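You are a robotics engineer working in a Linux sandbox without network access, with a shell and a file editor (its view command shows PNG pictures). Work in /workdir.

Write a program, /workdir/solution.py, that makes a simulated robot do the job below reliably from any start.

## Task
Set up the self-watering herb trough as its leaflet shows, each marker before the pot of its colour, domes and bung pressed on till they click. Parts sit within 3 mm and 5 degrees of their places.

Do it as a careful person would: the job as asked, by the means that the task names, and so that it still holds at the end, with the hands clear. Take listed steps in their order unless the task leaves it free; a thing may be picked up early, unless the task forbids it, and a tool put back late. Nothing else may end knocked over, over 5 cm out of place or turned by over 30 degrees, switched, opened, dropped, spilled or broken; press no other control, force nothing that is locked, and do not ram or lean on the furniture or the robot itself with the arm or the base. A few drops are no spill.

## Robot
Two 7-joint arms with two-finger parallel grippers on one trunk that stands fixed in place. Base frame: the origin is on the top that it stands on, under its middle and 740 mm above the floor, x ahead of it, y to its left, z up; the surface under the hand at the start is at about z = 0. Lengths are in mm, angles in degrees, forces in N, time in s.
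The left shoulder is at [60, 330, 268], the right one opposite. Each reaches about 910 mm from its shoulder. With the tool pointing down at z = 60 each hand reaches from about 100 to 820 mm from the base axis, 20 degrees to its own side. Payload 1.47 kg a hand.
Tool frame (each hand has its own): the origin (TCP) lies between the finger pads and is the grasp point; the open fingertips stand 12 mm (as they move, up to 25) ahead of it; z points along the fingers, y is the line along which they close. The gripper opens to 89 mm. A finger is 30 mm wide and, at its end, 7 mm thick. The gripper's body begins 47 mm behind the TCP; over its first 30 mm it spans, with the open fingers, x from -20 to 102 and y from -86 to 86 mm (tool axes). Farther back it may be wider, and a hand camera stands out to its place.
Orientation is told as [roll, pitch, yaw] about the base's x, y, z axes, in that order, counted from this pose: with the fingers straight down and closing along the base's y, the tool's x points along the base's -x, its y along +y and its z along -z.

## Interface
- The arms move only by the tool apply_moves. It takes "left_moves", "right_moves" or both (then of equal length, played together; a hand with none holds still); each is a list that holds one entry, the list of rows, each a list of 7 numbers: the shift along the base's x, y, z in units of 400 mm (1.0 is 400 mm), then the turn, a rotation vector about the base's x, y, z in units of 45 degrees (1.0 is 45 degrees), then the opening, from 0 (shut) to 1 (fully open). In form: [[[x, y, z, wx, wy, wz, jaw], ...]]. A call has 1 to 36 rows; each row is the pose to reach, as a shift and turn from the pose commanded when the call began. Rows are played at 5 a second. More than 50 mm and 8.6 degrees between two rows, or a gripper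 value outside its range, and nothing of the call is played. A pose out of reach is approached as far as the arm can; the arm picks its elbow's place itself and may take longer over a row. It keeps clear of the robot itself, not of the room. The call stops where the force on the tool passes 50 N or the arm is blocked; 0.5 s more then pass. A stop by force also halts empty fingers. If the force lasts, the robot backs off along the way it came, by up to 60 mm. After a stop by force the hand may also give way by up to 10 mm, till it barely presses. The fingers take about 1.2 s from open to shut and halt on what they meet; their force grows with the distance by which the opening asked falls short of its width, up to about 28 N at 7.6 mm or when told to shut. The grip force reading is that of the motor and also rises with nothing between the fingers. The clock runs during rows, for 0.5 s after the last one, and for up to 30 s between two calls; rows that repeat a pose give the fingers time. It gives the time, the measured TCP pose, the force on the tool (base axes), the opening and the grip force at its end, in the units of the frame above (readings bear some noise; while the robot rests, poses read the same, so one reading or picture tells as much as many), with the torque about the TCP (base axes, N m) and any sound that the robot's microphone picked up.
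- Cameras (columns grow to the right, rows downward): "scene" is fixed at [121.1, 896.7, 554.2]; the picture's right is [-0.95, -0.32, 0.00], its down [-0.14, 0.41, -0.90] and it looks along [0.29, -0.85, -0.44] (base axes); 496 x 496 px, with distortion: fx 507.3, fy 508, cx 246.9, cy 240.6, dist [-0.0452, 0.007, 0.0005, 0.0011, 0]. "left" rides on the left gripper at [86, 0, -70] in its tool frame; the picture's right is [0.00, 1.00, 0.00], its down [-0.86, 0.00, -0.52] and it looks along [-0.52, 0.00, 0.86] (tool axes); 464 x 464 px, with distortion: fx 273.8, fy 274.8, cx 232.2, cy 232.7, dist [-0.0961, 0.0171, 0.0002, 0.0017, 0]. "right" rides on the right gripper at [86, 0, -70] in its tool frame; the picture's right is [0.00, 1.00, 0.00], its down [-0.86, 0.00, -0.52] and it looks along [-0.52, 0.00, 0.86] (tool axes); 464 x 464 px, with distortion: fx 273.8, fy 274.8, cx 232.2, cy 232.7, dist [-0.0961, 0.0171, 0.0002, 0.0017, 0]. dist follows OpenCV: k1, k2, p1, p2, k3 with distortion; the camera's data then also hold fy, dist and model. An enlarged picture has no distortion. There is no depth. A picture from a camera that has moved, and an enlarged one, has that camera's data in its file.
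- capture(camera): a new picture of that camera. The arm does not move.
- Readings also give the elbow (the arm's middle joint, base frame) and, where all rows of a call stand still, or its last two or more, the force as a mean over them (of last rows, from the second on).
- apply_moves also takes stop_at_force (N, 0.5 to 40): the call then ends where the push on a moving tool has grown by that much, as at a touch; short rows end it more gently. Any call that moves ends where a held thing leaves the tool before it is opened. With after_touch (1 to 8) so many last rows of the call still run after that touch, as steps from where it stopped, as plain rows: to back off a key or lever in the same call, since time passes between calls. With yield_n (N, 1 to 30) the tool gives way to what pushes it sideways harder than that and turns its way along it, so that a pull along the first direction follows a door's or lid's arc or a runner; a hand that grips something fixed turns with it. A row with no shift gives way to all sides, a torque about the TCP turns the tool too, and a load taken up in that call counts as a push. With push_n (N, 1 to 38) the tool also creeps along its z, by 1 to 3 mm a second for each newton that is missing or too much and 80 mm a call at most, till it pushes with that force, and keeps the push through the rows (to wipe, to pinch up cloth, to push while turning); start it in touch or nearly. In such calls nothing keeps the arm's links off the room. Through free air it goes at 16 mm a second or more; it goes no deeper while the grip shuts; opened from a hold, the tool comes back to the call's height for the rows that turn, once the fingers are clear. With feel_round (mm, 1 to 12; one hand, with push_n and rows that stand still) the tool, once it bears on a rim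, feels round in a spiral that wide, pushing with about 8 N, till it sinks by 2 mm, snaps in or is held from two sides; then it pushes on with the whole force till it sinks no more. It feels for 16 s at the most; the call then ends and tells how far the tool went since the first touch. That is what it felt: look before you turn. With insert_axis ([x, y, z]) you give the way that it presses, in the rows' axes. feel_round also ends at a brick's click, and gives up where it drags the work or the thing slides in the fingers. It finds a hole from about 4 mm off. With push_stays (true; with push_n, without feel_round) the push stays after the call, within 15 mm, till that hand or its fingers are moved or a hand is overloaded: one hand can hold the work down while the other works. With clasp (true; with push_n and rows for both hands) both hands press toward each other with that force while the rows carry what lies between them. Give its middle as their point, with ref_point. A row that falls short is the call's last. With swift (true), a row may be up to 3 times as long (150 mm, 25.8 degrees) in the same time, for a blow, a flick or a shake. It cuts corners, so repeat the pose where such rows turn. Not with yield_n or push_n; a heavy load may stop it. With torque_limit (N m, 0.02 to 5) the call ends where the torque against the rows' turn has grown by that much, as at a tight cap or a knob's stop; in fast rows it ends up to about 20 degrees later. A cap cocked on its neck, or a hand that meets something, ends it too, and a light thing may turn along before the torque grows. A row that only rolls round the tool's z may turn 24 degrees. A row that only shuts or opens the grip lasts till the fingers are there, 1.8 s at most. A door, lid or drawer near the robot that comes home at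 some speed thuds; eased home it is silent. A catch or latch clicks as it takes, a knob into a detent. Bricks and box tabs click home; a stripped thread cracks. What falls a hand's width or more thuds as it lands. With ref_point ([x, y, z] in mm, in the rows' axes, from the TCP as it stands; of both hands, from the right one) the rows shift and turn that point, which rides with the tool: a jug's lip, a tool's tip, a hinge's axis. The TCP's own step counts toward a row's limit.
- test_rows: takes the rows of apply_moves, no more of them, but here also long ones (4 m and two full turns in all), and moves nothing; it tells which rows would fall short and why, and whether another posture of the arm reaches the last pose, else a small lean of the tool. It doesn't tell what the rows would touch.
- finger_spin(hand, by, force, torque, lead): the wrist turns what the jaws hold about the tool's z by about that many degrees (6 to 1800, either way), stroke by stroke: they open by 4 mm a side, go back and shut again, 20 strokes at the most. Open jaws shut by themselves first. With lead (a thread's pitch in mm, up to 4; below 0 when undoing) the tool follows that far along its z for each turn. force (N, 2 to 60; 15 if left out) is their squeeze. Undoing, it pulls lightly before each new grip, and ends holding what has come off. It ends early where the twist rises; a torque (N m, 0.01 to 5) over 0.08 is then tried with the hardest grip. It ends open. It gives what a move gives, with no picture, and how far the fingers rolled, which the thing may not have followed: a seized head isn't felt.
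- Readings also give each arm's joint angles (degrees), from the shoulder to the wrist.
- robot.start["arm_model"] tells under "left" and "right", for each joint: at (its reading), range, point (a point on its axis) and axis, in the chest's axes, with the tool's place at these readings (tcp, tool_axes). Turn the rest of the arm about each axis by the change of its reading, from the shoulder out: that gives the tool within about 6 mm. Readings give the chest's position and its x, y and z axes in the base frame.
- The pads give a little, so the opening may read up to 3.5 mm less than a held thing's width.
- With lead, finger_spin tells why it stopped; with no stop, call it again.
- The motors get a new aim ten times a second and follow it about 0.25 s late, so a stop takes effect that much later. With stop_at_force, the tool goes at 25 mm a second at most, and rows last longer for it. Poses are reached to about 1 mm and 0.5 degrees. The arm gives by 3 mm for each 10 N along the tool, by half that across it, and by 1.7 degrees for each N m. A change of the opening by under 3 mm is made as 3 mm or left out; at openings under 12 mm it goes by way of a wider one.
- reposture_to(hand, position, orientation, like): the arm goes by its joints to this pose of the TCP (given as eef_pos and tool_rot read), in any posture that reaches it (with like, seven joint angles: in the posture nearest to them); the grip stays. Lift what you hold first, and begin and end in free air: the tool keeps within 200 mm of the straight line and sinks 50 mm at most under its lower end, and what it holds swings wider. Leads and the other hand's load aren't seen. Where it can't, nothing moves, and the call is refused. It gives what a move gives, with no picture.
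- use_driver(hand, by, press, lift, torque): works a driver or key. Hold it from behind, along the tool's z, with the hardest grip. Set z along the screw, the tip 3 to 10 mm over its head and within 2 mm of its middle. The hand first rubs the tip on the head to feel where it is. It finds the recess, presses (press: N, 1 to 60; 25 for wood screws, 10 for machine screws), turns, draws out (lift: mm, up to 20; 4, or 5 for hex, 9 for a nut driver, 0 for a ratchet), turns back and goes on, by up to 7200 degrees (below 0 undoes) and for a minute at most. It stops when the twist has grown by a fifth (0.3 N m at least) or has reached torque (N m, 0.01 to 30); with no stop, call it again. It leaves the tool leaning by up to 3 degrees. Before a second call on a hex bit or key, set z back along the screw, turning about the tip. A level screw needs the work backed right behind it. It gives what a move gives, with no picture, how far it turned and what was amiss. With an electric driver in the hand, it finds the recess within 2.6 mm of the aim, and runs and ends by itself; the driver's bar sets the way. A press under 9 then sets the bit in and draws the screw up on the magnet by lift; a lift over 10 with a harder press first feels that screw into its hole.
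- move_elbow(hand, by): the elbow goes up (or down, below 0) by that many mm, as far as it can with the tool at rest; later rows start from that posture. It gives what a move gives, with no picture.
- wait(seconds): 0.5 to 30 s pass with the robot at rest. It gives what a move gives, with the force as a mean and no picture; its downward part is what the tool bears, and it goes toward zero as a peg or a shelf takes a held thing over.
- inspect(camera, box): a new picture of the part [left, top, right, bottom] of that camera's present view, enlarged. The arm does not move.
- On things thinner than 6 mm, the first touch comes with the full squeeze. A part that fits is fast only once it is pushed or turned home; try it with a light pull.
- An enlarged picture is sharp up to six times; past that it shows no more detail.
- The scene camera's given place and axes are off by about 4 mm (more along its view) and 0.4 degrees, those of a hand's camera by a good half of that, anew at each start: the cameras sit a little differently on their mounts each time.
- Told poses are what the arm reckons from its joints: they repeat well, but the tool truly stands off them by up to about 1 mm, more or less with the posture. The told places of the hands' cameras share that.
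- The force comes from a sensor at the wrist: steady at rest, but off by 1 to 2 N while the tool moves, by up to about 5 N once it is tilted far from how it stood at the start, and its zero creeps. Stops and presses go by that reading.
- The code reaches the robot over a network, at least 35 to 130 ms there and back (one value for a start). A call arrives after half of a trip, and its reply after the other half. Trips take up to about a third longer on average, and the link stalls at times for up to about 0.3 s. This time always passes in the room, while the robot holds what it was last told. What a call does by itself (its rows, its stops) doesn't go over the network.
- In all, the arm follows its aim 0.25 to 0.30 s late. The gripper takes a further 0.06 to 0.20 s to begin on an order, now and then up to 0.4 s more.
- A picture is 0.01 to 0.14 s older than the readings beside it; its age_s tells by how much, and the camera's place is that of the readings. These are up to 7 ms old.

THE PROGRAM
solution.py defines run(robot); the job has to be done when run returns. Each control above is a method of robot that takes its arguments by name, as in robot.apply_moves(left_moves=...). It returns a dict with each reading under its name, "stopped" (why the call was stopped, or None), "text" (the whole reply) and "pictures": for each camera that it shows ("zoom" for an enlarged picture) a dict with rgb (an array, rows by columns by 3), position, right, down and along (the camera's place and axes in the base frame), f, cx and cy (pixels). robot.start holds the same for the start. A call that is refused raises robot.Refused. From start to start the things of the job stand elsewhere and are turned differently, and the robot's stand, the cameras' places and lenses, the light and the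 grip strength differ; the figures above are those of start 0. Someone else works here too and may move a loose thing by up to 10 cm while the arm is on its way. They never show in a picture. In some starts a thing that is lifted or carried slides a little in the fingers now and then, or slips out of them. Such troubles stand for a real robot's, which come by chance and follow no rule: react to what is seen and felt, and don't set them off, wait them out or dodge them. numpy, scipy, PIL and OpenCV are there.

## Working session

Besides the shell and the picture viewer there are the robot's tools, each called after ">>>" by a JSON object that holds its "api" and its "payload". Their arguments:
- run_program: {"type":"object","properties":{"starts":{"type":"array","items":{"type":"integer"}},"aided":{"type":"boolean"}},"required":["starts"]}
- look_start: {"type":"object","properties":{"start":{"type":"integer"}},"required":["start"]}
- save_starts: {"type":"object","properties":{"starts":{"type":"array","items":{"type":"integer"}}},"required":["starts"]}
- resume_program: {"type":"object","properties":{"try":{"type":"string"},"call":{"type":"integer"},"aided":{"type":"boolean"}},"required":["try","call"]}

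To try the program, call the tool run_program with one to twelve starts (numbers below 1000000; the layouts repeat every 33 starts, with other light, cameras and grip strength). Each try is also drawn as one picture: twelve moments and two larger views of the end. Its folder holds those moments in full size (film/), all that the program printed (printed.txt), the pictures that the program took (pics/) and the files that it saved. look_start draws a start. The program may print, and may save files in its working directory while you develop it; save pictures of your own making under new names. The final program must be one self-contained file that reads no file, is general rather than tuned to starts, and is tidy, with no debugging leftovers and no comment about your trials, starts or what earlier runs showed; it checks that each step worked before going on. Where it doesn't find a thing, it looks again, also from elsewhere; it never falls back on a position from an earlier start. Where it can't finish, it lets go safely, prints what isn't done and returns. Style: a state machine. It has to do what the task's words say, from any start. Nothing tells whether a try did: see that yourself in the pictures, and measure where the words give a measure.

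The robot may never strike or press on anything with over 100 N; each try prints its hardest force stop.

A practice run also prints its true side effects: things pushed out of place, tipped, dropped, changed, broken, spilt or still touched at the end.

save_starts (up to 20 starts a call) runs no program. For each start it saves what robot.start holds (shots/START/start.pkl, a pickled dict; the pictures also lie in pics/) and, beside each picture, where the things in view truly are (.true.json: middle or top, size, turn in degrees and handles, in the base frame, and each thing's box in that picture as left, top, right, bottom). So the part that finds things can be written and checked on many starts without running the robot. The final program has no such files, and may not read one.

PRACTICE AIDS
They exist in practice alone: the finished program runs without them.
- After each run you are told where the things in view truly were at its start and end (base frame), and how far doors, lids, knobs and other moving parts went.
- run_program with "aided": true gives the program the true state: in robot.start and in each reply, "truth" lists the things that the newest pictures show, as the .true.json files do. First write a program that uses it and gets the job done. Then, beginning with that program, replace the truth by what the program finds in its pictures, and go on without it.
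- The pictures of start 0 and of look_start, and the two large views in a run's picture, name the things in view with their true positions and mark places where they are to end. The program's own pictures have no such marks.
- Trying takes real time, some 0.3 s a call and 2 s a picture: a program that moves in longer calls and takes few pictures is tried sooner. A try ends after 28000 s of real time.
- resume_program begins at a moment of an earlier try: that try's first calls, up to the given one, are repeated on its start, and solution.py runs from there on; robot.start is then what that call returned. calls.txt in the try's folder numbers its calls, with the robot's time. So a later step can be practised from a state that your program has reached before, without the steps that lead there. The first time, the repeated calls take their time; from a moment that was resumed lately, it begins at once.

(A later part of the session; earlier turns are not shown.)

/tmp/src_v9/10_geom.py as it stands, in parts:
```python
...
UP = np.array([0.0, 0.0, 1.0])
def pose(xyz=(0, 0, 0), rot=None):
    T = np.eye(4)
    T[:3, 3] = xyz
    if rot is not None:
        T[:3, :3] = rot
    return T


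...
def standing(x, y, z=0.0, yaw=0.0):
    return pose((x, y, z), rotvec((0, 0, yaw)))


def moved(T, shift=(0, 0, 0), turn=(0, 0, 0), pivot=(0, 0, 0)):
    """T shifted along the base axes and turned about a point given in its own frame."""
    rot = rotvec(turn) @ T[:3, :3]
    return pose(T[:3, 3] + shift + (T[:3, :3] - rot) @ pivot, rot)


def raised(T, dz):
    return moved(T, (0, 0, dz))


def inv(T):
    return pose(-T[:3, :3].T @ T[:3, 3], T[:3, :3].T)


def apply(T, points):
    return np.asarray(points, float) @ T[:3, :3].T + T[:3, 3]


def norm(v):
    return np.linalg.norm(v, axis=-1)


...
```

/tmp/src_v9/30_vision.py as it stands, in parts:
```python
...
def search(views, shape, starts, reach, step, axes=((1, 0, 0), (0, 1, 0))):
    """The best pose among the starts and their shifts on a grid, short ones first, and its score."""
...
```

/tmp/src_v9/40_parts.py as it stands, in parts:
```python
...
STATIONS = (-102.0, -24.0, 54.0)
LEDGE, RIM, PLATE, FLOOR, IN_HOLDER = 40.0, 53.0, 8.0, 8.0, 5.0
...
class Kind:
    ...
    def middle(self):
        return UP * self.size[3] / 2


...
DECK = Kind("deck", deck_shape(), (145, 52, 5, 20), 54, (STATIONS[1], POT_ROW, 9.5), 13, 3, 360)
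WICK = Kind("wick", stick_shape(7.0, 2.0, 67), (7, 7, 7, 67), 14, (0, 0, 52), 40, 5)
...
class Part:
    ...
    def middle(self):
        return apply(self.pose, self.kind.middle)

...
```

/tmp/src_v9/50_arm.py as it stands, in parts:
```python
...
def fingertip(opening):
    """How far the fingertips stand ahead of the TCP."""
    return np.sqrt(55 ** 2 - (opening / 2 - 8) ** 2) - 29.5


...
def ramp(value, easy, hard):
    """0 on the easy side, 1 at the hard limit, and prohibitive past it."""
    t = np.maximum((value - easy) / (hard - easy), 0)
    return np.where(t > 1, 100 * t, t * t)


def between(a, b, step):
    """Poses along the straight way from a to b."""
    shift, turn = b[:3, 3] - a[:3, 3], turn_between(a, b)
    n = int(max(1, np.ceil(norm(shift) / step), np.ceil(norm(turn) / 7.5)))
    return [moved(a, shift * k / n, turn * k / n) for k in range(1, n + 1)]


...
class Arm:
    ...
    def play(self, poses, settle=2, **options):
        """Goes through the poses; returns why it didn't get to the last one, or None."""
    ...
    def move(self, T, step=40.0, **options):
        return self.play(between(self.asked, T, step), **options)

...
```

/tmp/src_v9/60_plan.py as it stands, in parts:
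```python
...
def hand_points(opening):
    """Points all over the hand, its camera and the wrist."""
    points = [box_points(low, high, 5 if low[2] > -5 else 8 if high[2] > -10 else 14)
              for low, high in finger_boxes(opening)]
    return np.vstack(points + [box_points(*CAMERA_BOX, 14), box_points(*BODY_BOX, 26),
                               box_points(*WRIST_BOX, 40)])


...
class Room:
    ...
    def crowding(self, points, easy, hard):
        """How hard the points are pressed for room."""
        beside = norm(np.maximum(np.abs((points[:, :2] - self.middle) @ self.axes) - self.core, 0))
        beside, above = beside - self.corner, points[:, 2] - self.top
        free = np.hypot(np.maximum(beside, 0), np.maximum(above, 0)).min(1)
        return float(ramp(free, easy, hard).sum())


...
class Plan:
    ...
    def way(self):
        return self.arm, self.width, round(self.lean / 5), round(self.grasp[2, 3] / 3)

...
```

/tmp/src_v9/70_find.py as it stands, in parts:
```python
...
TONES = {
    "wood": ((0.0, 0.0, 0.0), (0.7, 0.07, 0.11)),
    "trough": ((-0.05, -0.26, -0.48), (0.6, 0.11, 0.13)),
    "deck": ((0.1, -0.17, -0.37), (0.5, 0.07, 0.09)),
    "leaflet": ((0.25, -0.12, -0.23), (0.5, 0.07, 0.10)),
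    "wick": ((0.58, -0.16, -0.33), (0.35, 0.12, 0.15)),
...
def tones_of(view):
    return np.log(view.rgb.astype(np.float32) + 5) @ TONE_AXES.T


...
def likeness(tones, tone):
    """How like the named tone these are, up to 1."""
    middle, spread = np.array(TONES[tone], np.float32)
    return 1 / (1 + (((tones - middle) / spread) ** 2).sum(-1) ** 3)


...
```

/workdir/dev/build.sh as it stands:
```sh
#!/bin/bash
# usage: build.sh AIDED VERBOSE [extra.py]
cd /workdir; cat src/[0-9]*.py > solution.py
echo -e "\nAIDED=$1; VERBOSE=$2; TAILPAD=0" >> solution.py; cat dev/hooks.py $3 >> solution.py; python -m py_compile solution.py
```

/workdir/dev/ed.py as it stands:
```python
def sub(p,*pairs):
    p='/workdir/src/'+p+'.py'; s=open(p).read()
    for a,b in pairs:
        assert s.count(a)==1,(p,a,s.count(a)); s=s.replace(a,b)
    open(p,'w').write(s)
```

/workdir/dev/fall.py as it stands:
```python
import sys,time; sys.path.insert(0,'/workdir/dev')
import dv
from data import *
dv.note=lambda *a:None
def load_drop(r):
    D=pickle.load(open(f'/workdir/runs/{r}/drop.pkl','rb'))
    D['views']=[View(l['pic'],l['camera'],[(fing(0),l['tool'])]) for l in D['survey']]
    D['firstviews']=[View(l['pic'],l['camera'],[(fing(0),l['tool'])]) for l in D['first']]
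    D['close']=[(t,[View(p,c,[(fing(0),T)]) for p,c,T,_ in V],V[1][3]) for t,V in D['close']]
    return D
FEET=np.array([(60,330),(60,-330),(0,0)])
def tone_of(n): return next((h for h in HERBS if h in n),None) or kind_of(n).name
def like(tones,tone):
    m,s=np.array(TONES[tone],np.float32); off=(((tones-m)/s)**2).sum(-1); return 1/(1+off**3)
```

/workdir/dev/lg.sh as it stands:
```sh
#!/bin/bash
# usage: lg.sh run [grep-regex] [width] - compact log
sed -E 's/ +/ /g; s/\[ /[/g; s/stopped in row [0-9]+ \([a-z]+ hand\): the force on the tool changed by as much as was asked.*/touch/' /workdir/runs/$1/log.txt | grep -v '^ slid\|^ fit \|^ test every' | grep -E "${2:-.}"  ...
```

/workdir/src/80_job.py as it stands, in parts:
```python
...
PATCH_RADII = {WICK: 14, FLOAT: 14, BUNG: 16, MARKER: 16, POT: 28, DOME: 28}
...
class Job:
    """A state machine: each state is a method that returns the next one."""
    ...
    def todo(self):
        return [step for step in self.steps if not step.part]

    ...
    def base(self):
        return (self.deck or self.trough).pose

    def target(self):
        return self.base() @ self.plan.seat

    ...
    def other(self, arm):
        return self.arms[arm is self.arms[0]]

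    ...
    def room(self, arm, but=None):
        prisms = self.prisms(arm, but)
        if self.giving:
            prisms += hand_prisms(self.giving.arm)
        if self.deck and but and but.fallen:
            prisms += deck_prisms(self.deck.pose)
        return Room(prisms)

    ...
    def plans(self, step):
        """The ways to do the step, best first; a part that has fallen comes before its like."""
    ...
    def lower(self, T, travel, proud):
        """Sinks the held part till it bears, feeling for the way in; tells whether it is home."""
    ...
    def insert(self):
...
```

```bash
cd /workdir; dev/lg.sh 035_start8 'marker' 190 | sed -n '/== mint marker/,$p' | head -24; cat > /tmp/e.py <<'EOF'
import sys; sys.path.insert(0,'/workdir/dev')
from ed import sub
sub('60_plan',
('BEYOND_TABLE = standing(1270, 0), (500, 2000, 0, 1000)','BEYOND_TABLE = standing(1282, 0), (500, 2000, 0, 1000)'),
('''        free = np.hypot(np.maximum(beside, 0), np.maximum(above, 0)).min(1)
        return float(ramp(free, easy, hard).sum())''',
'''        free = np.where((beside > 0) & (above > 0), np.hypot(beside, above), np.maximum(beside, above))
        return float(ramp(free.min(1), easy, hard).sum())'''),
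('plan.cost += 3 * room.crowding(apply(T, hand_points(plan.spread) - 3.5 * UP), 9, 1.2)',
 'plan.cost += 9 * room.crowding(apply(T, hand_points(plan.spread) - 3.5 * UP), 7, -1.5)'),
('itertools.product(rooms, (0, 50, 110), range(-60, 61, 20), (95, 55))','itertools.product(rooms, (0, 50, 110), range(-120, 121, 20), (95, 55, 30))'))
sub('75_fit',
('MARKER: (0, 22, 45, 68, 90, 112, 135, 160)','MARKER: (0, 22, 45, 68, 90, 112, 135, 160, 180)'),
('''def clash(a, b):
    """Whether two parts would lie in one another."""
''','''def clash(a, b):
    """Whether the first part would lie in the second."""
    if b.kind is DECK:
        x, y, z = apply(inv(b.pose), a.middle)
        return a.askew and abs(x) < 146 and abs(y) < 53 and z < PLATE + min(a.kind.size[1], 12) - 4
'''),
('    return DECK not in (a.kind, b.kind) and norm(','    return norm('),
('''def colour_spots(''','''def hue_in(view, wood, part):
    """How far each pixel has the part's colour; a wick tells from the deck only by being lighter."""
    tones, lighter = tones_of(view) - wood, 1
    if part.kind is WICK:
        light = cv2.blur(tones[..., 0], (5, 5))
        lighter = np.clip(cv2.morphologyEx(light, cv2.MORPH_TOPHAT, np.ones((41, 41))) / 0.25, 0, 1)
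        tones[..., 0] = np.minimum(tones[..., 0], TONES["wick"][0][0])
    return cv2.blur(likeness(tones, part.tone) * lighter, (7, 7))


def colour_spots('''),
('hues = [cv2.blur(likeness(tones_of(view) - wood, lead.tone), (7, 7)) for view in views]','hues = [hue_in(view, wood, lead) for view in views]'))
sub('80_job',
('''        if kind in PATCH_RADII:
''','''        if kind is WICK:
            leads += [Part(kind, self.base() @ standing(x + 39, 0)) for x in STATIONS]
        if kind in PATCH_RADII:
'''),
('0 < lead.middle[0] < 680','0 < lead.middle[0] < 760'),
('''                return self.locate
        for part in''','''                return self.locate
        peers = [step for step in self.todo() if step.kind is self.step.kind and step.tries < self.step.tries]
        if peers and not self.giving:
            self.steps.remove(self.step)
            self.steps.insert(self.steps.index(peers[-1]) + 1, self.step)
            return self.choose
        for part in'''),
('''            arm.move(arm.asked @ pose(-0.7 * UP))
''','''            if fingertip(plan.width) > fingertip(plan.spread) + 1:
                arm.move(arm.asked @ pose(-UP))
'''))
EOF
python3 /tmp/e.py; (OMP_NUM_THREADS=1 python3 dev/bench.py 0 2 'wick|#74 |#62 |#103 ' > /tmp/b0.txt 2>&1 & OMP_NUM_THREADS=1 python3 dev/bench.py 1 2 'wick|#74 |#62 |#103 ' > /tmp/b1.txt 2>&1; wait); sort /tmp/b0.txt /tmp/b1.txt
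```

```text
== mint marker t=2157.7 left cost 1.60 w 2.8 lean 0 polar [389. -76. -17.] [322. -40. -51.] sp 18.8 G [0. 0. 59.1] slant 0 q [-111. -17. -3. 106. -1. 91. 1.]
 sight marker #89 at [157.2 -47.8 5.3] d [2.2 -0.1 0.3] [-0.5 -0.1 4.6] sc 0.91 sh 1.00 TRUE err [1.2 -0.6 0.3] tilt 0.5/0
 there marker 0.96
 study marker #90 near [219.1 -2.1 113.7] ->
 stock False trough(346,96,-91) leaflet(653,85,-90) dome(423,-274,-0) dome(357,-168,-0) thymemarker(157,-127,88)
 stock True trough(346,95,-91) leaflet(653,85,-90) dome(422,-273,-0) dome(357,-166,0) mintmarker(251,84,82) thymemarker(158,-129,92)
== mint marker t=2334.2 left cost 1.73 w 2.8 lean 0 polar [311. -52. -46.] [324. -40. -51.] sp 18.8 G [0. 0. 59.1] slant 0 q [-11. -44. 13. 134. 9. 89. -11.]
 sight marker #91 at [255.8 79.7 5.3] d [5.2 -4.3 0.3] [-0.3 1.8 2. ] sc 0.23 sh 0.29
 sight marker #92 at [234.3 78.6 3.7] d [-16.3 -5.3 -1.3] [1.6 -4.2 -3.2] sc 0.50 sh 0.46
 there marker 0.36
 LYING mint marker [234.0, 89.0, 94.0] 180
 LYING mint marker [306.0, 129.0, 154.0] 180
 LYING mint marker [306.0, 131.0, 88.0] 180
 LYING mint marker [306.0, 131.0, 155.0] 180
== mint marker t=2468.7 left cost 1.71 w 2.8 lean -6 polar [304. -55. -46.] [321. -40. -51.] sp 18.8 G [2.6 -0. 60.2] slant 6 q [31. -25. 26. 158. 15. 46. -57.]
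 LYING mint marker [235.0, 88.0, 24.0] 180
 sight marker #101 at [239.9 75.8 4.5] d [6.1 -2.7 -0.5] [-3.2 -1.5 2.6] sc 0.24 sh 0.33 TRUE err [4.3 -10.8 4.5] tilt 3.6/180
 sight marker #102 at [239.1 76.6 4.3] d [5.3 -1.8 -0.7] [0.9 3.5 4.6] sc 0.43 sh 0.45 TRUE err [5.6 -11.7 4.3] tilt 3.6/180
 stock False trough(346,96,-91) leaflet(653,85,-90) dome(423,-274,-0) dome(357,-168,0) thymemarker(159,-127,92)
 stock False trough(346,95,-91) leaflet(653,85,-90) dome(422,-273,-0) dome(357,-166,-0) thymemarker(159,-128,92)
 study marker #103 near [233.9 78.5 29. ] ->
 stock False trough(346,95,-91) leaflet(653,85,-90) dome(422,-274,0) dome(357,-168,0) thymemarker(159,-126,91)
 stock False trough(346,95,-91) leaflet(653,85,-90) dome(422,-273,-0) dome(357,-166,0) thymemarker(157,-129,93)
 FAILED mint marker
033_start32 #12 wick 11s true [490.0, -41.0, 7.0] t90 d138 none
033_start32 #23 wick 8s true [223.0, 65.0, 7.0] t90 d64 -> [224.  65.   7.] t90 ok c0 w14
033_start32 #28 wick 15s true [490.0, -41.0, 7.0] t90 d26 -> [491. -41.   7.] t90 ok c0 w14
033_start32 #29 wick 14s true [490.0, -41.0, 7.0] t90 d1 -> [491. -41.   7.] t90 ok c0 w14
033_start32 #30 wick 15s true [490.0, -41.0, 7.0] t90 d1 -> [491. -41.   7.] t90 ok c0 w14
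033_start32 #31 wick 12s true [490.0, -41.0, 7.0] t90 d1 -> [491. -41.   7.] t90 ok c0 w14
033_start32 #32 wick 14s true [490.0, -41.0, 7.0] t90 d1 -> [491. -41.   7.] t90 ok c0 w14
033_start32 #33 wick 13s true [490.0, -41.0, 7.0] t90 d1 -> [491. -41.   7.] t90 ok c0 w14
033_start32 #34 wick 12s true [490.0, -41.0, 7.0] t90 d1 -> [491. -41.   7.] t90 ok c0 w14
033_start32 #35 wick 13s true [490.0, -41.0, 7.0] t90 d1 -> [491. -41.   7.] t90 ok c0 w14
033_start32 #36 wick 11s true [490.0, -41.0, 7.0] t90 d1 -> [491. -41.   7.] t90 ok c0 w14
033_start32 #37 wick 11s true [490.0, -41.0, 7.0] t90 d1 -> [491. -41.   7.] t90 ok c0 w14
033_start32 #38 wick 12s true [490.0, -41.0, 7.0] t90 d1 -> [491. -41.   7.] t90 ok c0 w14
033_start32 #39 wick 12s true [490.0, -41.0, 7.0] t90 d1 -> [491. -41.   7.] t90 ok c0 w14
034_start0 #62 mintpot 23s true [320.0, 20.0, 77.0] t89 d2 -> [319.  19.  77.] t89 ok c9 w49.5
034_start1 #25 wick 17s true [233.0, 290.0, 34.0] t0 d20 -> [233. 290.  34.] t0 ok
034_start3 #20 wick 12s true [408.0, 265.0, 7.0] t90 d98 -> [410. 265.   8.] t88 ok c0 w14
034_start3 #21 wick 8s true [408.0, 265.0, 7.0] t90 d13 -> [409. 266.   7.] t90 ok c0 w14
034_start3 #32 wick 14s true [314.0, 172.0, 55.0] t90 d0 -> [315. 172.  55.] t89 ok c6 w14
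034_start3 #33 wick 14s true [314.0, 172.0, 55.0] t90 d1 -> [315. 173.  55.] t90 ok c5 w14
034_start3 #34 wick 14s true [314.0, 172.0, 55.0] t90 d1 -> [315. 173.  55.] t89 ok c6 w14
034_start3 #35 wick 13s true [314.0, 172.0, 55.0] t90 d1 -> [315. 173.  55.] t90 ok c5 w14
034_start3 #36 wick 13s true [314.0, 172.0, 55.0] t90 d1 -> [315. 173.  55.] t90 ok c6 w14
034_start3 #37 wick 14s true [314.0, 172.0, 55.0] t90 d1 -> [315. 172.  55.] t90 ok c5 w14
034_start3 #38 wick 13s true [314.0, 172.0, 55.0] t90 d1 -> [315. 172.  55.] t90 ok c5 w14
034_start3 #9 wick 14s true [313.0, 172.0, 55.0] t90 d40 -> [314. 172.  54.] t89 ok c6 w14
035_start0 #17 wick 13s true [346.0, 57.0, 62.0] t103 d58 -> [345.  56.  62.] t77 ok c1 w14
035_start0 #62 basilpot 8s true [546.0, 468.0, 29.0] t79 d16 -> [547. 468.  29.] t79 ok c25 w60
035_start10 #103 dome 28s true [256.0, -250.0, 27.0] t117 d214 none
035_start10 #17 wick 14s none
035_start10 #74 mintmarker 77s true [311.0, -153.0, 55.0] t75 d26 -> [ 312. -153.   55.] t76 ok c25 w48
035_start3 #17 wick 13s none
035_start3 #26 wick 14s true [363.0, 151.0, 60.0] t81 d82 -> [365. 152.  59.] t81 ok c7 w14
035_start8 #103 mintmarker 29s true [235.0, 88.0, 24.0] t180 d10 -> [236.  88.  24.] t180 ok c9 w12
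035_start8 #17 wick 13s true [348.0, 85.0, 55.0] t90 d46 -> [350.  85.  55.] t90 ok c5 w14
035_start8 #26 wick 14s true [349.0, 85.0, 55.0] t90 d142 none
035_start8 #27 wick 15s true [349.0, 85.0, 55.0] t90 d82 -> [350.  85.  54.] t89 ok c5 w14
035_start8 #28 wick 15s true [349.0, 85.0, 55.0] t90 d82 -> [350.  85.  55.] t89 ok c5 w14
035_start8 #29 wick 15s true [349.0, 85.0, 55.0] t90 d82 -> [350.  84.  55.] t89 ok c5 w14
```

```bash
cd /workdir; cat > /tmp/t11.py <<'EOF'
import glob,re,numpy as np,collections
D=collections.defaultdict(list)
for f in glob.glob('runs/02[5-9]*/log.txt')+glob.glob('runs/03*/log.txt'):
    for l in open(f):
        m=re.search(r'sight (\w+) #(\d+).* sc ([-\d.]+) sh ([\d.]+) TRUE err \[([^\]]*)\] tilt ([\d.]+)/(\d+)',l)
        if m:
            e=np.array(m[5].split(),float); good=np.linalg.norm(e[:2])<4 and abs(float(m[6])-int(m[7]))<10 or (m[1] in('wick','float') and np.linalg.norm(e[:2])<4)
            D[m[1],good].append((float(m[4]),float(m[3])))
for k in sorted(D):
    a=[x for x in sorted(D[k]) if x[0]>.4 and x[1]>.33]
    print(k,len(D[k]),a[:7] if k[1] else a[-7:])
EOF
python3 /tmp/t11.py
```

```text
('bung', True) 56 [(0.53, 0.56), (0.64, 0.48), (0.77, 0.79), (0.8, 0.81), (0.83, 0.73), (0.83, 0.82), (0.84, 0.84)]
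('deck', False) 22 [(0.48, 0.42), (0.52, 0.63), (0.54, 0.42), (0.62, 0.44), (0.79, 0.75), (0.9, 0.85), (0.9, 0.88)]
('deck', True) 573 [(0.41, 0.52), (0.43, 0.39), (0.47, 0.62), (0.49, 0.52), (0.49, 0.59), (0.5, 0.48), (0.5, 0.53)]
('dome', False) 14 [(0.47, 0.44), (0.52, 0.45)]
('dome', True) 113 [(0.56, 0.49), (0.58, 0.56), (0.72, 0.64), (0.73, 0.68), (0.74, 0.63), (0.74, 0.63), (0.74, 0.68)]
('float', np.False_) 4 []
('float', True) 52 [(0.65, 0.62), (0.79, 0.65), (0.86, 0.69), (0.86, 0.72), (0.88, 0.71), (0.88, 0.78), (0.88, 0.78)]
('marker', False) 13 [(0.45, 0.43), (0.79, 0.74)]
('marker', True) 147 [(0.52, 0.48), (0.52, 0.51), (0.57, 0.7), (0.59, 0.6), (0.64, 0.63), (0.65, 0.48), (0.69, 0.63)]
('pot', False) 16 []
('pot', True) 91 [(0.48, 0.46), (0.67, 0.75), (0.68, 0.68), (0.69, 0.64), (0.7, 0.67), (0.7, 0.68), (0.7, 0.7)]
('trough', True) 43 [(0.79, 0.78), (0.8, 0.77), (0.8, 0.78), (0.8, 0.78), (0.81, 0.8), (0.81, 0.8), (0.82, 0.77)]
('wick', np.False_) 4 []
('wick', True) 91 [(0.79, 0.72), (0.8, 0.69), (0.81, 0.73), (0.81, 0.75), (0.82, 0.69), (0.84, 0.68), (0.84, 0.74)]
```

```bash
cd /workdir; cat > /tmp/e.py <<'EOF'
import sys; sys.path.insert(0,'/workdir/dev')
from ed import sub
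sub('75_fit',('return T if share > 0.45 and score > 0.35 else None','return T if share > 0.43 + reach / 200 and score > 0.35 else None'))
sub('80_job',
('''        for plan in self.plans(self.step)[:12]:
            if self.feasible(plan):
                self.plan, self.arm, self.part = plan, plan.arm, plan.part
                return self.locate
        peers = [step for step in self.todo() if step.kind is self.step.kind and step.tries < self.step.tries]
        if peers and not self.giving:
            self.steps.remove(self.step)
            self.steps.insert(self.steps.index(peers[-1]) + 1, self.step)
            return self.choose
''','''        plans = self.plans(self.step)[:12]
        if plans and plans[0].cost < 22 or not self.put_off(self.step):
            return self.adopt(plans)
        return self.choose

    def adopt(self, plans):
        for plan in plans:
            if self.feasible(plan):
                self.plan, self.arm, self.part = plan, plan.arm, plan.part
                return self.locate
'''),
('''    def feasible(self, plan):''','''    def put_off(self, step):
        """Lets the like steps go first, as their parts may be in the way; tells whether there are any."""
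        peers = [other for other in self.todo() if other.kind is step.kind and other.tries < step.tries]
        if self.giving or not peers:
            return False
        self.steps.remove(step)
        self.steps.insert(self.steps.index(peers[-1]) + 1, step)
        return True

    def feasible(self, plan):'''))
sub('80_job',('''        if plans and plans[0].cost < 22 or not self.put_off(self.step):
            return self.adopt(plans)
        return self.choose

    def adopt(self, plans):
''','''        if all(plan.cost > 22 for plan in plans) and self.put_off(self.step):
            return self.choose
'''))
EOF
python3 /tmp/e.py; sed -n '/def choose/,/def locate/p' src/80_job.py; cp -r src /tmp/src_v10; dev/build.sh 1 0
```

```text
    def choose(self):
        if not self.todo():
            return self.review
        self.step = self.todo()[0]
        self.step.tries += 1
        if self.step.tries > TRIES:
            return self.finish
        plans = self.plans(self.step)[:12]
        if all(plan.cost > 22 for plan in plans) and self.put_off(self.step):
            return self.choose
        for plan in plans:
            if self.feasible(plan):
                self.plan, self.arm, self.part = plan, plan.arm, plan.part
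                return self.locate
        for part in [p for p in self.loose if alike(p, self.step)] if not self.giving else []:
            self.mislay(part)
            self.step.tries += 2 * part.fallen
        return self.survey

    def locate(self):
```

>>> {"api": "run_program", "payload": {"starts": [132,133,134,135], "aided": true}}

```text
start 132: the program ran to its end; ended at 706 s after 411 calls; force stops 0; side effects: none; picture: runs/036_start132/film.png
truly, at the start (base frame, mm): stoneware trough middle [341.0, 26.0, 27.0], turned -91.0 degrees; trough deck middle [480.0, 25.0, 10.0], turned -90.0 degrees; wick stick middle [181.0, 304.0, 39.0], turned -82.0 degrees; basil seedling pot middle [440.0, 335.0, 38.0], turned 117.0 degrees; basil marker middle [202.0, -347.0, 29.0], turned -78.0 degrees; wick stick middle [188.0, 254.0, 39.0], turned -82.0 degrees; mint seedling pot middle [567.0, 421.0, 38.0], turned -94.0 degrees; mint marker middle [170.0, -190.0, 29.0], turned -78.0 degrees; wick stick middle [195.0, 205.0, 39.0], turned -82.0 degrees; thyme seedling pot middle [193.0, 14.0, 38.0], turned 31.0 degrees; thyme marker middle [186.0, -268.0, 29.0], turned -78.0 degrees; level float middle [202.0, 155.0, 48.0], turned -82.0 degrees; seedling dome middle [339.0, -506.0, 32.0], turned -49.0 degrees; seedling dome middle [289.0, -384.0, 32.0], turned 27.0 degrees; seedling dome middle [568.0, -304.0, 32.0], turned -156.0 degrees; filler bung middle [425.0, -175.0, 11.0], turned -22.0 degrees
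truly, at the end (base frame, mm): stoneware trough middle [339.0, 18.0, 27.0], turned -92.0 degrees; trough deck middle [340.0, 18.0, 50.0], turned -92.0 degrees; basil seedling pot middle [359.0, 119.0, 86.0], turned 84.0 degrees; basil marker middle [304.0, 121.0, 72.0], turned 88.0 degrees; wick stick middle [355.0, 41.0, 42.0], turned -99.0 degrees; mint seedling pot middle [356.0, 41.0, 86.0], turned -171.0 degrees; mint marker middle [301.0, 43.0, 72.0], turned -92.0 degrees; wick stick middle [358.0, 119.0, 42.0], turned -54.0 degrees; thyme seedling pot middle [353.0, -37.0, 86.0], turned 15.0 degrees; thyme marker middle [298.0, -36.0, 72.0], turned -92.0 degrees; level float middle [363.0, -101.0, 51.0], turned -99.0 degrees; seedling dome middle [356.0, 41.0, 128.0], turned 40.0 degrees; seedling dome middle [359.0, 119.0, 128.0], turned 101.0 degrees; seedling dome middle [353.0, -37.0, 128.0], turned -114.0 degrees; filler bung middle [315.0, -98.0, 51.0], turned -9.0 degrees
The herb trough is set up.
|de feel insert>put_back put_back>choose |de |wi |wi |wi |fl |bu |bpo |mpo |tpo |bma |mma |tma |do |do |do leans [0, 0, 0] real 853

start 133: the program ran to its end; ended at 786 s after 447 calls; force stops 0; side effects: none; picture: runs/036_start133/film.png
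truly, at the start (base frame, mm): stoneware trough middle [213.0, 65.0, 27.0], turned -91.0 degrees; trough deck middle [399.0, -7.0, 10.0], turned -87.0 degrees; wick stick middle [222.0, 428.0, 39.0], turned -110.0 degrees; basil seedling pot middle [383.0, 353.0, 38.0], turned -4.0 degrees; basil marker middle [282.0, -326.0, 29.0], turned -79.0 degrees; wick stick middle [205.0, 381.0, 39.0], turned -110.0 degrees; mint seedling pot middle [309.0, 500.0, 38.0], turned 163.0 degrees; mint marker middle [252.0, -169.0, 29.0], turned -79.0 degrees; wick stick middle [188.0, 334.0, 39.0], turned -110.0 degrees; thyme seedling pot middle [387.0, 215.0, 38.0], turned -64.0 degrees; thyme marker middle [267.0, -247.0, 29.0], turned -79.0 degrees; seedling dome middle [493.0, -236.0, 32.0], turned -129.0 degrees; seedling dome middle [424.0, -422.0, 32.0], turned 20.0 degrees; seedling dome middle [37.0, -217.0, 32.0], turned -136.0 degrees; filler bung middle [375.0, -209.0, 11.0], turned 7.0 degrees; herb trough leaflet middle [646.0, 75.0, 133.0], turned -90.0 degrees
truly, at the end (base frame, mm): stoneware trough middle [213.0, 65.0, 27.0], turned -91.0 degrees; trough deck middle [212.0, 66.0, 50.0], turned -91.0 degrees; wick stick middle [228.0, 168.0, 42.0], turned 171.0 degrees; basil seedling pot middle [228.0, 167.0, 86.0], turned -64.0 degrees; basil marker middle [173.0, 169.0, 72.0], turned -91.0 degrees; wick stick middle [227.0, 89.0, 42.0], turned 174.0 degrees; mint seedling pot middle [226.0, 89.0, 86.0], turned 72.0 degrees; mint marker middle [172.0, 91.0, 72.0], turned -91.0 degrees; wick stick middle [226.0, 11.0, 42.0], turned -170.0 degrees; thyme seedling pot middle [226.0, 12.0, 86.0], turned -109.0 degrees; thyme marker middle [171.0, 13.0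, 72.0], turned -91.0 degrees; level float middle [238.0, -53.0, 51.0], turned -156.0 degrees; seedling dome middle [226.0, 89.0, 128.0], turned -71.0 degrees; seedling dome middle [228.0, 167.0, 128.0], turned 107.0 degrees; seedling dome middle [226.0, 12.0, 128.0], turned 177.0 degrees; filler bung middle [190.0, -50.0, 51.0], turned -9.0 degrees
The herb trough is set up.
|de |wi |wi |wi |fl |bu |bpo locate>survey |bpo |mpo |tpo |bma lean2/6 verify>choose |bma feel |mma |tma |do |do |do leans [0, 0, 0] real 903

start 134: the program ran to its end; ended at 664 s after 390 calls; force stops 0; side effects: none; picture: runs/036_start134/film.png
truly, at the start (base frame, mm): stoneware trough middle [196.0, -81.0, 27.0], turned -106.0 degrees; trough deck middle [396.0, -72.0, 10.0], turned -88.0 degrees; wick stick middle [295.0, 311.0, 39.0], turned -63.0 degrees; basil seedling pot middle [559.0, 258.0, 38.0], turned 119.0 degrees; basil marker middle [321.0, -508.0, 29.0], turned -71.0 degrees; wick stick middle [318.0, 267.0, 39.0], turned -63.0 degrees; mint seedling pot middle [166.0, 433.0, 38.0], turned 6.0 degrees; mint marker middle [269.0, -356.0, 29.0], turned -71.0 degrees; wick stick middle [341.0, 222.0, 39.0], turned -63.0 degrees; thyme seedling pot middle [467.0, 203.0, 38.0], turned 3.0 degrees; thyme marker middle [295.0, -432.0, 29.0], turned -71.0 degrees; level float middle [364.0, 178.0, 48.0], turned -63.0 degrees; seedling dome middle [422.0, -270.0, 32.0], turned -5.0 degrees; seedling dome middle [527.0, -470.0, 32.0], turned -71.0 degrees; filler bung middle [472.0, -380.0, 11.0], turned 57.0 degrees; wick block middle [329.0, 244.0, 11.0], turned -63.0 degrees
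truly, at the end (base frame, mm): stoneware trough middle [196.0, -81.0, 27.0], turned -106.0 degrees; trough deck middle [198.0, -81.0, 50.0], turned -106.0 degrees; wick stick middle [240.0, 14.0, 42.0], turned -109.0 degrees; basil seedling pot middle [241.0, 13.0, 86.0], turned 72.0 degrees; basil marker middle [188.0, 29.0, 72.0], turned 73.0 degrees; wick stick middle [218.0, -61.0, 42.0], turned -109.0 degrees; mint seedling pot middle [219.0, -61.0, 86.0], turned -115.0 degrees; mint marker middle [166.0, -47.0, 72.0], turned 74.0 degrees; wick stick middle [196.0, -136.0, 42.0], turned -79.0 degrees; thyme seedling pot middle [196.0, -136.0, 86.0], turned -58.0 degrees; thyme marker middle [144.0, -121.0, 72.0], turned 74.0 degrees; level float middle [191.0, -201.0, 51.0], turned -79.0 degrees; seedling dome middle [241.0, 13.0, 128.0], turned 82.0 degrees; seedling dome middle [219.0, -61.0, 128.0], turned 37.0 degrees; seedling dome middle [196.0, -136.0, 128.0], turned 2.0 degrees; filler bung middle [145.0, -186.0, 51.0], turned 71.0 degrees
The herb trough is set up.
|de |wi |wi |wi |fl |bu |bpo |mpo |tpo |bma |mma |tma |do |do |do leans [0, 0, 0] real 777

start 135: the program ran to its end; ended at 755 s after 420 calls; force stops 0; side effects: none; picture: runs/036_start135/film.png
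truly, at the start (base frame, mm): stoneware trough middle [338.0, 84.0, 27.0], turned -91.0 degrees; trough deck middle [480.0, 75.0, 10.0], turned -90.0 degrees; wick stick middle [267.0, 432.0, 39.0], turned -74.0 degrees; basil seedling pot middle [199.0, 536.0, 38.0], turned -96.0 degrees; basil marker middle [302.0, -314.0, 29.0], turned -76.0 degrees; wick stick middle [281.0, 384.0, 39.0], turned -74.0 degrees; mint seedling pot middle [485.0, 504.0, 38.0], turned 72.0 degrees; mint marker middle [263.0, -159.0, 29.0], turned -76.0 degrees; wick stick middle [294.0, 336.0, 39.0], turned -74.0 degrees; thyme seedling pot middle [161.0, 167.0, 38.0], turned -44.0 degrees; thyme marker middle [282.0, -237.0, 29.0], turned -76.0 degrees; level float middle [308.0, 288.0, 48.0], turned -74.0 degrees; seedling dome middle [422.0, -173.0, 32.0], turned -174.0 degrees; seedling dome middle [42.0, -161.0, 32.0], turned -53.0 degrees; seedling dome middle [433.0, -419.0, 32.0], turned 13.0 degrees; filler bung middle [252.0, -405.0, 11.0], turned -124.0 degrees
truly, at the end (base frame, mm): stoneware trough middle [340.0, 79.0, 27.0], turned -90.0 degrees; trough deck middle [340.0, 78.0, 50.0], turned -90.0 degrees; basil seedling pot middle [354.0, 180.0, 86.0], turned 174.0 degrees; basil marker middle [300.0, 180.0, 72.0], turned 90.0 degrees; wick stick middle [354.0, 24.0, 42.0], turned -134.0 degrees; mint seedling pot middle [355.0, 102.0, 86.0], turned -3.0 degrees; mint marker middle [300.0, 102.0, 72.0], turned -90.0 degrees; wick stick middle [354.0, 102.0, 42.0], turned -75.0 degrees; thyme seedling pot middle [355.0, 24.0, 86.0], turned -45.0 degrees; thyme marker middle [301.0, 24.0, 72.0], turned -90.0 degrees; level float middle [367.0, -40.0, 51.0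], turned -103.0 degrees; seedling dome middle [354.0, 180.0, 128.0], turned -144.0 degrees; seedling dome middle [355.0, 24.0, 128.0], turned -98.0 degrees; seedling dome middle [355.0, 102.0, 128.0], turned 87.0 degrees; filler bung middle [320.0, -38.0, 51.0], turned -93.0 degrees
The herb trough is set up.
|de feel insert>put_back put_back>choose |de |wi |wi |wi |fl |bu |bpo |mpo |tpo |bma |mma |tma |do |do |do leans [0, 0, 0] real 868
```

```bash
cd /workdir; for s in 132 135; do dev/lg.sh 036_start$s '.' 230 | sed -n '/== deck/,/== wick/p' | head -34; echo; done
```

```text
== deck t=46.3 right cost 1.35 w 54 lean 0 polar [576. 41. 124.] [481. 52. 112.] sp 70 G [-24. 14. 31.6] slant 0 q [-28. -34. 2. 119. 1. 95. -1.]
 sight trough #0 at [341.2 26.3 -0.9] d [1.1 -0.4 -0.9] [-0. -0. 0.] sc 0.91 sh 0.95 TRUE err [0.1 0.3 -1.4] tilt 0.1/0
 sight deck #1 at [480.2 24.8 -0.8] d [0.8 -0.6 -0.8] [-0.1 -0. -0. ] sc 0.97 sh 0.99 TRUE err [0.2 -0.2 -0.8] tilt 0.1/0
 there deck 0.89
 r 73.8 n1 {'stop_at_force': 8} err [-0.3 0. 0.2] [0.1 0.1 -0.1] F [-0.4 0.3 0. ] op 69.8 0.0
 held deck #2 at [480.2 25.3 68.5] d [-0.3 0.1 -0. ] [-0.1 -0.1 -0. ] sc 0.84 sh 0.92 TRUE err [0.2 0.3 -1.5] tilt 0.2/0
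 there trough 0.83
 held deck #3 at [341.9 25.8 108.2] d [-0.3 0.1 -0. ] [-0.1 -0.1 -0. ] sc 0.88 sh 0.90 TRUE err [-0.2 -0.2 -0.8] tilt 0.3/0
 held deck #4 at [341.2 25.6 60.7] d [-0.3 0.1 -0. ] [-0.1 -0. -0. ] sc 0.88 sh 0.92 TRUE err [0.1 -0.3 -1.3] tilt 0.3/0
 r 84.9 n11 {'stop_at_force': 11} err [0.2 0.3 15.5] [0.2 -0. -0.2] F [0. 0.1 -2.4] op 51.9 27.6 touch
 in [0.1 0.5 10.4]
 r 102.7 n1 {'push_n': 10, 'feel_round': 3, 'insert_axis': [0, 0, -1]} err [-0.4 -7.2 -11.9] [-0.4 -0.1 -0.9] F [0.2 5.3 2.5] op 51.9 28.2 the right tool went since the first touch: [-0.8, -7.2, -0.1]
 in [-0.6 -6.8 -1.3]
 >>> insert -> put_back t=104.4
 r 112.0 n22 {'stop_at_force': 11} err [0.9 0.9 3.5] [-0.2 -0.1 -0.1] F [0. 1.2 3.6] op 51.9 27.7
 in [0.9 0.8 -1.4]
 >>> put_back -> choose t=115.8
== deck t=128.4 left cost 1.38 w 54 lean 0 polar [517. -33. -132.] [407. -43. -122.] sp 70 G [-24. 14. 31.6] slant 0 q [-43. -13. -2. 103. -0. 91. 0.]
 sight trough #5 at [339.2 18.8 -1. ] d [-2. -7.5 -1. ] [0. -0. -1.2] sc 0.90 sh 0.94 TRUE err [0.1 0.8 -1.5] tilt 0.0/0
 sight deck #6 at [481. 26.1 -1.2] d [0.9 1.3 -1.2] [0.1 -0.1 -0.4] sc 0.96 sh 0.98 TRUE err [0. 1.1 -1.2] tilt 0.2/0
 there deck 0.90
 l 145.9 n1 {'stop_at_force': 8} err [-0.1 0. -0.2] [-0.2 0.1 -0.2] F [0.1 -0.1 -0.1] op 69.8 0.1
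 held deck #7 at [480.5 25.6 68.5] d [-0.5 -0.1 -0.3] [0. -0.1 0.1] sc 0.82 sh 0.90 TRUE err [0.5 -0.4 -1.5] tilt 0.2/0
 there trough 0.87
 held deck #8 at [339.5 19.2 107.8] d [-0.5 -0.1 -0.3] [0. -0.1 0.1] sc 0.85 sh 0.93 TRUE err [-0.5 0.2 -1.2] tilt 0.1/0
 held deck #9 at [339.1 18.9 61.2] d [-0.5 -0.1 -0.3] [0. -0.1 0.1] sc 0.87 sh 0.93 TRUE err [0.1 -0.1 -1.8] tilt 0.1/0
 l 157.9 n11 {'stop_at_force': 11} err [0.5 -0.2 3.8] [0. -0.1 0.1] F [-0.3 0.1 -2.3] op 51.9 26.9 touch
 in [0.6 -0.2 -1.2]
 sight trough #10 at [339.3 19.1 -1.3] d [0.1 0.3 -1.3] [0.1 -0.1 -0. ] sc 0.79 sh 0.85 TRUE err [0.2 1.1 -1.8] tilt 0.1/0
 sight deck #11 at [339.6 19.1 38.6] d [0.4 0. -1.4] [0.1 0.2 0.2] sc 0.89 sh 0.87 TRUE err [-0.3 1.1 -1.4] tilt 0.2/0
 off deck [-0. 0.4 -1.7] tilt 0.5 TRUE err [-0.2 1.1 -1.7] tilt 0.5/0
== wick t=164.3 left cost 0.65 w 14 lean 10 polar [188. -43. -17.] [368. -35. 3.] sp 30 G [2.2 -3.8 79.2] slant 10 q [16. -15. 31. 123. 8. 70. -124.]

== deck t=47.3 right cost 1.39 w 54 lean 0 polar [610. 45. 120.] [527. 56. 108.] sp 70 G [-24. 14. 31.6] slant 0 q [-28. -34. 2. 119. 1. 95. -1.]
 sight trough #0 at [338.8 84.9 -0.3] d [0. 0.8 -0.3] [0. -0.1 0.1] sc 0.90 sh 0.94 TRUE err [0.8 0.9 -0.8] tilt 0.1/0
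 sight deck #1 at [480.8 75.5 -0.2] d [0.4 2.2 -0.2] [0. -0.1 0.1] sc 0.97 sh 0.99 TRUE err [0.8 0.4 -0.2] tilt 0.1/0
 there deck 0.90
 r 75.5 n1 {'stop_at_force': 8} err [-0.5 -0.6 -0.4] [-0.2 0.1 0.1] F [-0.1 0.7 -0.1] op 70.0 0.0
 held deck #2 at [480.8 75.3 70. ] d [-0.2 0.1 -0.4] [0. -0.2 -0. ] sc 0.85 sh 0.90 TRUE err [0.7 0.3 0. ] tilt 0.3/0
 there trough 0.86
 held deck #3 at [339. 84.4 108.2] d [-0.2 0.1 -0.4] [0. -0.2 0. ] sc 0.84 sh 0.90 TRUE err [0. 0.4 0.2] tilt 0.2/0
 held deck #4 at [338.9 84.7 60.8] d [-0.2 0.1 -0.4] [0. -0.2 0. ] sc 0.86 sh 0.91 TRUE err [1. 0.7 -0.2] tilt 0.2/0
 r 87.2 n11 {'stop_at_force': 11} err [0.4 1.8 13. ] [1.8 -0.3 0.1] F [0.3 1.3 -1.8] op 51.9 27.7 touch
 in [0.6 2.8 7.2]
 r 104.5 n1 {'push_n': 10, 'feel_round': 3, 'insert_axis': [0, 0, -1]} err [-0.2 0.4 -0.8] [0.7 -0.5 1.6] F [2.8 -2.9 5.6] op 51.9 27.1 the right tool went since the first touch: [-0.5, -0.4, 0.1]
 r 105.8 n5 {'stop_at_force': 11} err [0.1 0.7 10.1] [-0. 0. -0.1] F [0.1 0.3 -1.1] op 51.9 27.4 touch
 in [1.3 3.9 6.1]
 >>> insert -> put_back t=107.4
 r 115.1 n22 {'stop_at_force': 11} err [0.5 1.7 4.7] [0.2 -0.1 0. ] F [0. 1.5 7.5] op 51.9 27.8
 in [0.6 1.8 -0.4]
 >>> put_back -> choose t=119.0
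== deck t=131.7 left cost 1.52 w 54 lean 0 polar [492. -28. -137.] [367. -37. -129.] sp 70 G [-24. 14. 31.6] slant 0 q [-44. -14. -1. 103. -0. 91. 0.]
 sight trough #5 at [338.9 77.6 -1. ] d [0.1 -7.3 -1. ] [-0. 0.2 1.1] sc 0.90 sh 0.94 TRUE err [-1. -1.4 -1.5] tilt 0.2/0
 sight deck #6 at [479.9 75.3 -1.1] d [-0.9 -0.1 -1.1] [-0.1 0.1 -0.2] sc 0.95 sh 0.99 TRUE err [-1.1 -0.7 -1.1] tilt 0.2/0
 there deck 0.88
 l 149.7 n1 {'stop_at_force': 8} err [-0. -0.3 0.4] [-0. 0.1 -0.2] F [0.3 0.4 0.1] op 69.6 0.1
 held deck #7 at [480.6 75.5 68.8] d [0.8 0.3 0.2] [-0.1 0.2 -0. ] sc 0.82 sh 0.91 TRUE err [-0.4 -0.5 -1.2] tilt 0.2/0
 there trough 0.83
 held deck #8 at [339. 78.4 108. ] d [0.8 0.3 0.1] [-0.1 0.2 -0.1] sc 0.85 sh 0.91 TRUE err [-0. 0.3 -1. ] tilt 0.2/0
 held deck #9 at [339. 78.1 61.3] d [0.8 0.3 0.2] [-0.1 0.2 -0.1] sc 0.86 sh 0.91 TRUE err [-0. 0. -0.7] tilt 0.2/0
 l 162.0 n11 {'stop_at_force': 11} err [-0.1 -0.2 3.9] [-0. -0.1 0.1] F [-0.3 0.1 -0.8] op 51.9 27.7 touch
 in [0. -0.2 -1.1]
 sight trough #10 at [338.8 78. -1. ] d [-0.2 0.3 -1. ] [-0. 0.1 -0.1] sc 0.79 sh 0.81 TRUE err [-1.2 -1. -1.5] tilt 0.1/0
 sight deck #11 at [338.5 77.3 38.5] d [-0.3 -0.7 -1.5] [0.1 0. 0.1] sc 0.87 sh 0.92 TRUE err [-0.5 -0.7 -1.5] tilt 0.1/0
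 off deck [0.7 -0.1 -1.9] tilt 0.2 TRUE err [-0.3 -0.7 -2. ] tilt 0.2/0
== wick t=168.3 left cost 0.41 w 14 lean 0 polar [232. 26. -11.] [329. -27. -3.] sp 30 G [0. 0. 77.5] slant 0 q [18. -24. 23. 131. 9. 71. -129.]
```

```bash
cd /workdir; for r in runs/016* runs/02[1-5]* runs/03*; do [ -f $r/log.txt ] && echo -n "$(basename $r | sed s/_start/./):$(sed -n '/== deck/,/== wick/p' $r/log.txt | grep -c feel_round)/$(grep -c '== deck' $r/log.txt)$(grep -m1 '== deck' $r/log.txt | awk '{print substr($4,1,1)}') "; done; echo; for k in wick float bung pot marker dome; do echo $k $(cat runs/02[2-5]*/log.txt runs/03*/log.txt | awk -v k=$k '/^==/{c=($0 ~ k" t=")&&($0 !~ /RAISE|ASIDE/); n+=c} /feel_round/{f+=c} END{print f"/"n}'); done
```

```text
016.101:1/2r 016.103:0/1r 016.104:0/1r 016.105:2/1r 016.106:0/1l 016.108:0/1r 016.110:0/1r 016.111:0/1l 016.112:0/1r 016.113:1/1l 016.114:0/1r 016.115:1/1r 021.105:0/1r 021.108:0/1l 021.114:0/1l 022.108:0/1r 022.114:0/1r 022.116:0/1r 022.117:0/1l 022.118:0/1r 022.119:0/1l 022.120:0/1l 022.121:0/1r 022.122:0/1r 022.123:0/1r 022.124:0/1l 022.125:0/1l 024.116:0/0 025.117:0/1l 025.126:0/2l 025.127:0/1r 025.128:1/1r 025.129:0/2l 025.130:0/1l 030.128:0/0 031.128:0/0 033.32:1/2l 034.0:0/1r 034.1:0/1l 034.3:0/1r 035.0:0/1r 035.10:0/1l 035.3:0/1r 035.8:0/1r 036.132:1/2r 036.133:0/1l 036.134:0/1r 036.135:1/2r 
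wick 1/94
float 0/36
bung 10/39
pot 1/101
marker 10/121
dome 1/85
```

```bash
cd /workdir; cat > /tmp/e.py <<'EOF'
import sys; sys.path.insert(0,'/workdir/dev')
from ed import sub
sub('60_plan',('''def plan_rest(''','''def corner_first(T):
    """The deck's way into the trough: a corner dips in and finds the walls, then the rest follows."""
    tipped = moved(T, turn=T[:3, :3] @ (-7, -2.5, 0), pivot=(-145, 52, 0))
    inward = T[:3, :3] @ (1, -1, 0)
    return [moved(S, aside * inward + height * UP)
            for S, aside, height in ((tipped, 3, 19), (tipped, 3, 6), (tipped, -1.8, 6), (T, -1.8, 5))]


def plan_rest('''))
sub('80_job',('''    def lower(self, T, travel, proud):''','''    def lower(self, T, travel, proud, entry=None):'''),
('''        seat = T @ inv(self.held)
        above = raised(seat, travel + 6)
        arm.play(between(arm.asked, above, 5) + between(above, raised(seat, -5), 2.5), stop_at_force=11)
''','''        way = [S @ inv(self.held) for S in (*(entry or [raised(T, travel + 6)]), raised(T, -5))]
        arm.play(between(arm.asked, way[0], 5) + through(way, 2.5), stop_at_force=11)
'''),
('''        if self.lower(self.target(), kind.travel, kind.travel - 3.5 if self.plan.edge_on else kind.proud):
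''','''        T, proud = self.target(), kind.travel - 3.5 if self.plan.edge_on else kind.proud
        if self.lower(T, kind.travel, proud, corner_first(T) if kind is DECK else None):
'''),
('''        plan.arm.play(between(plan.arm.asked, T @ pose(-55 * UP), 15) + between(T @ pose(-55 * UP), ready, 30))''',
'''        plan.arm.play(through([plan.arm.asked, T @ pose(-55 * UP), ready], 20))'''))
sub('50_arm',('''class Link:''','''def through(stops, step):
    return [T for a, b in zip(stops, stops[1:]) for T in between(a, b, step)]


class Link:'''),
('''        kept += [way[-1], end]
        return [T for p, q in zip(kept, kept[1:]) for T in between(p, q, 45)]''','''        return through(kept + [way[-1], end], 45)'''))
EOF
python3 /tmp/e.py; cat > dev/deckonly.py <<'EOF'

_done=Job.done
def done(self):
    _done(self); return self.finish
Job.done=done
EOF
dev/build.sh 1 0 dev/deckonly.py
```

```text
(no output)
```

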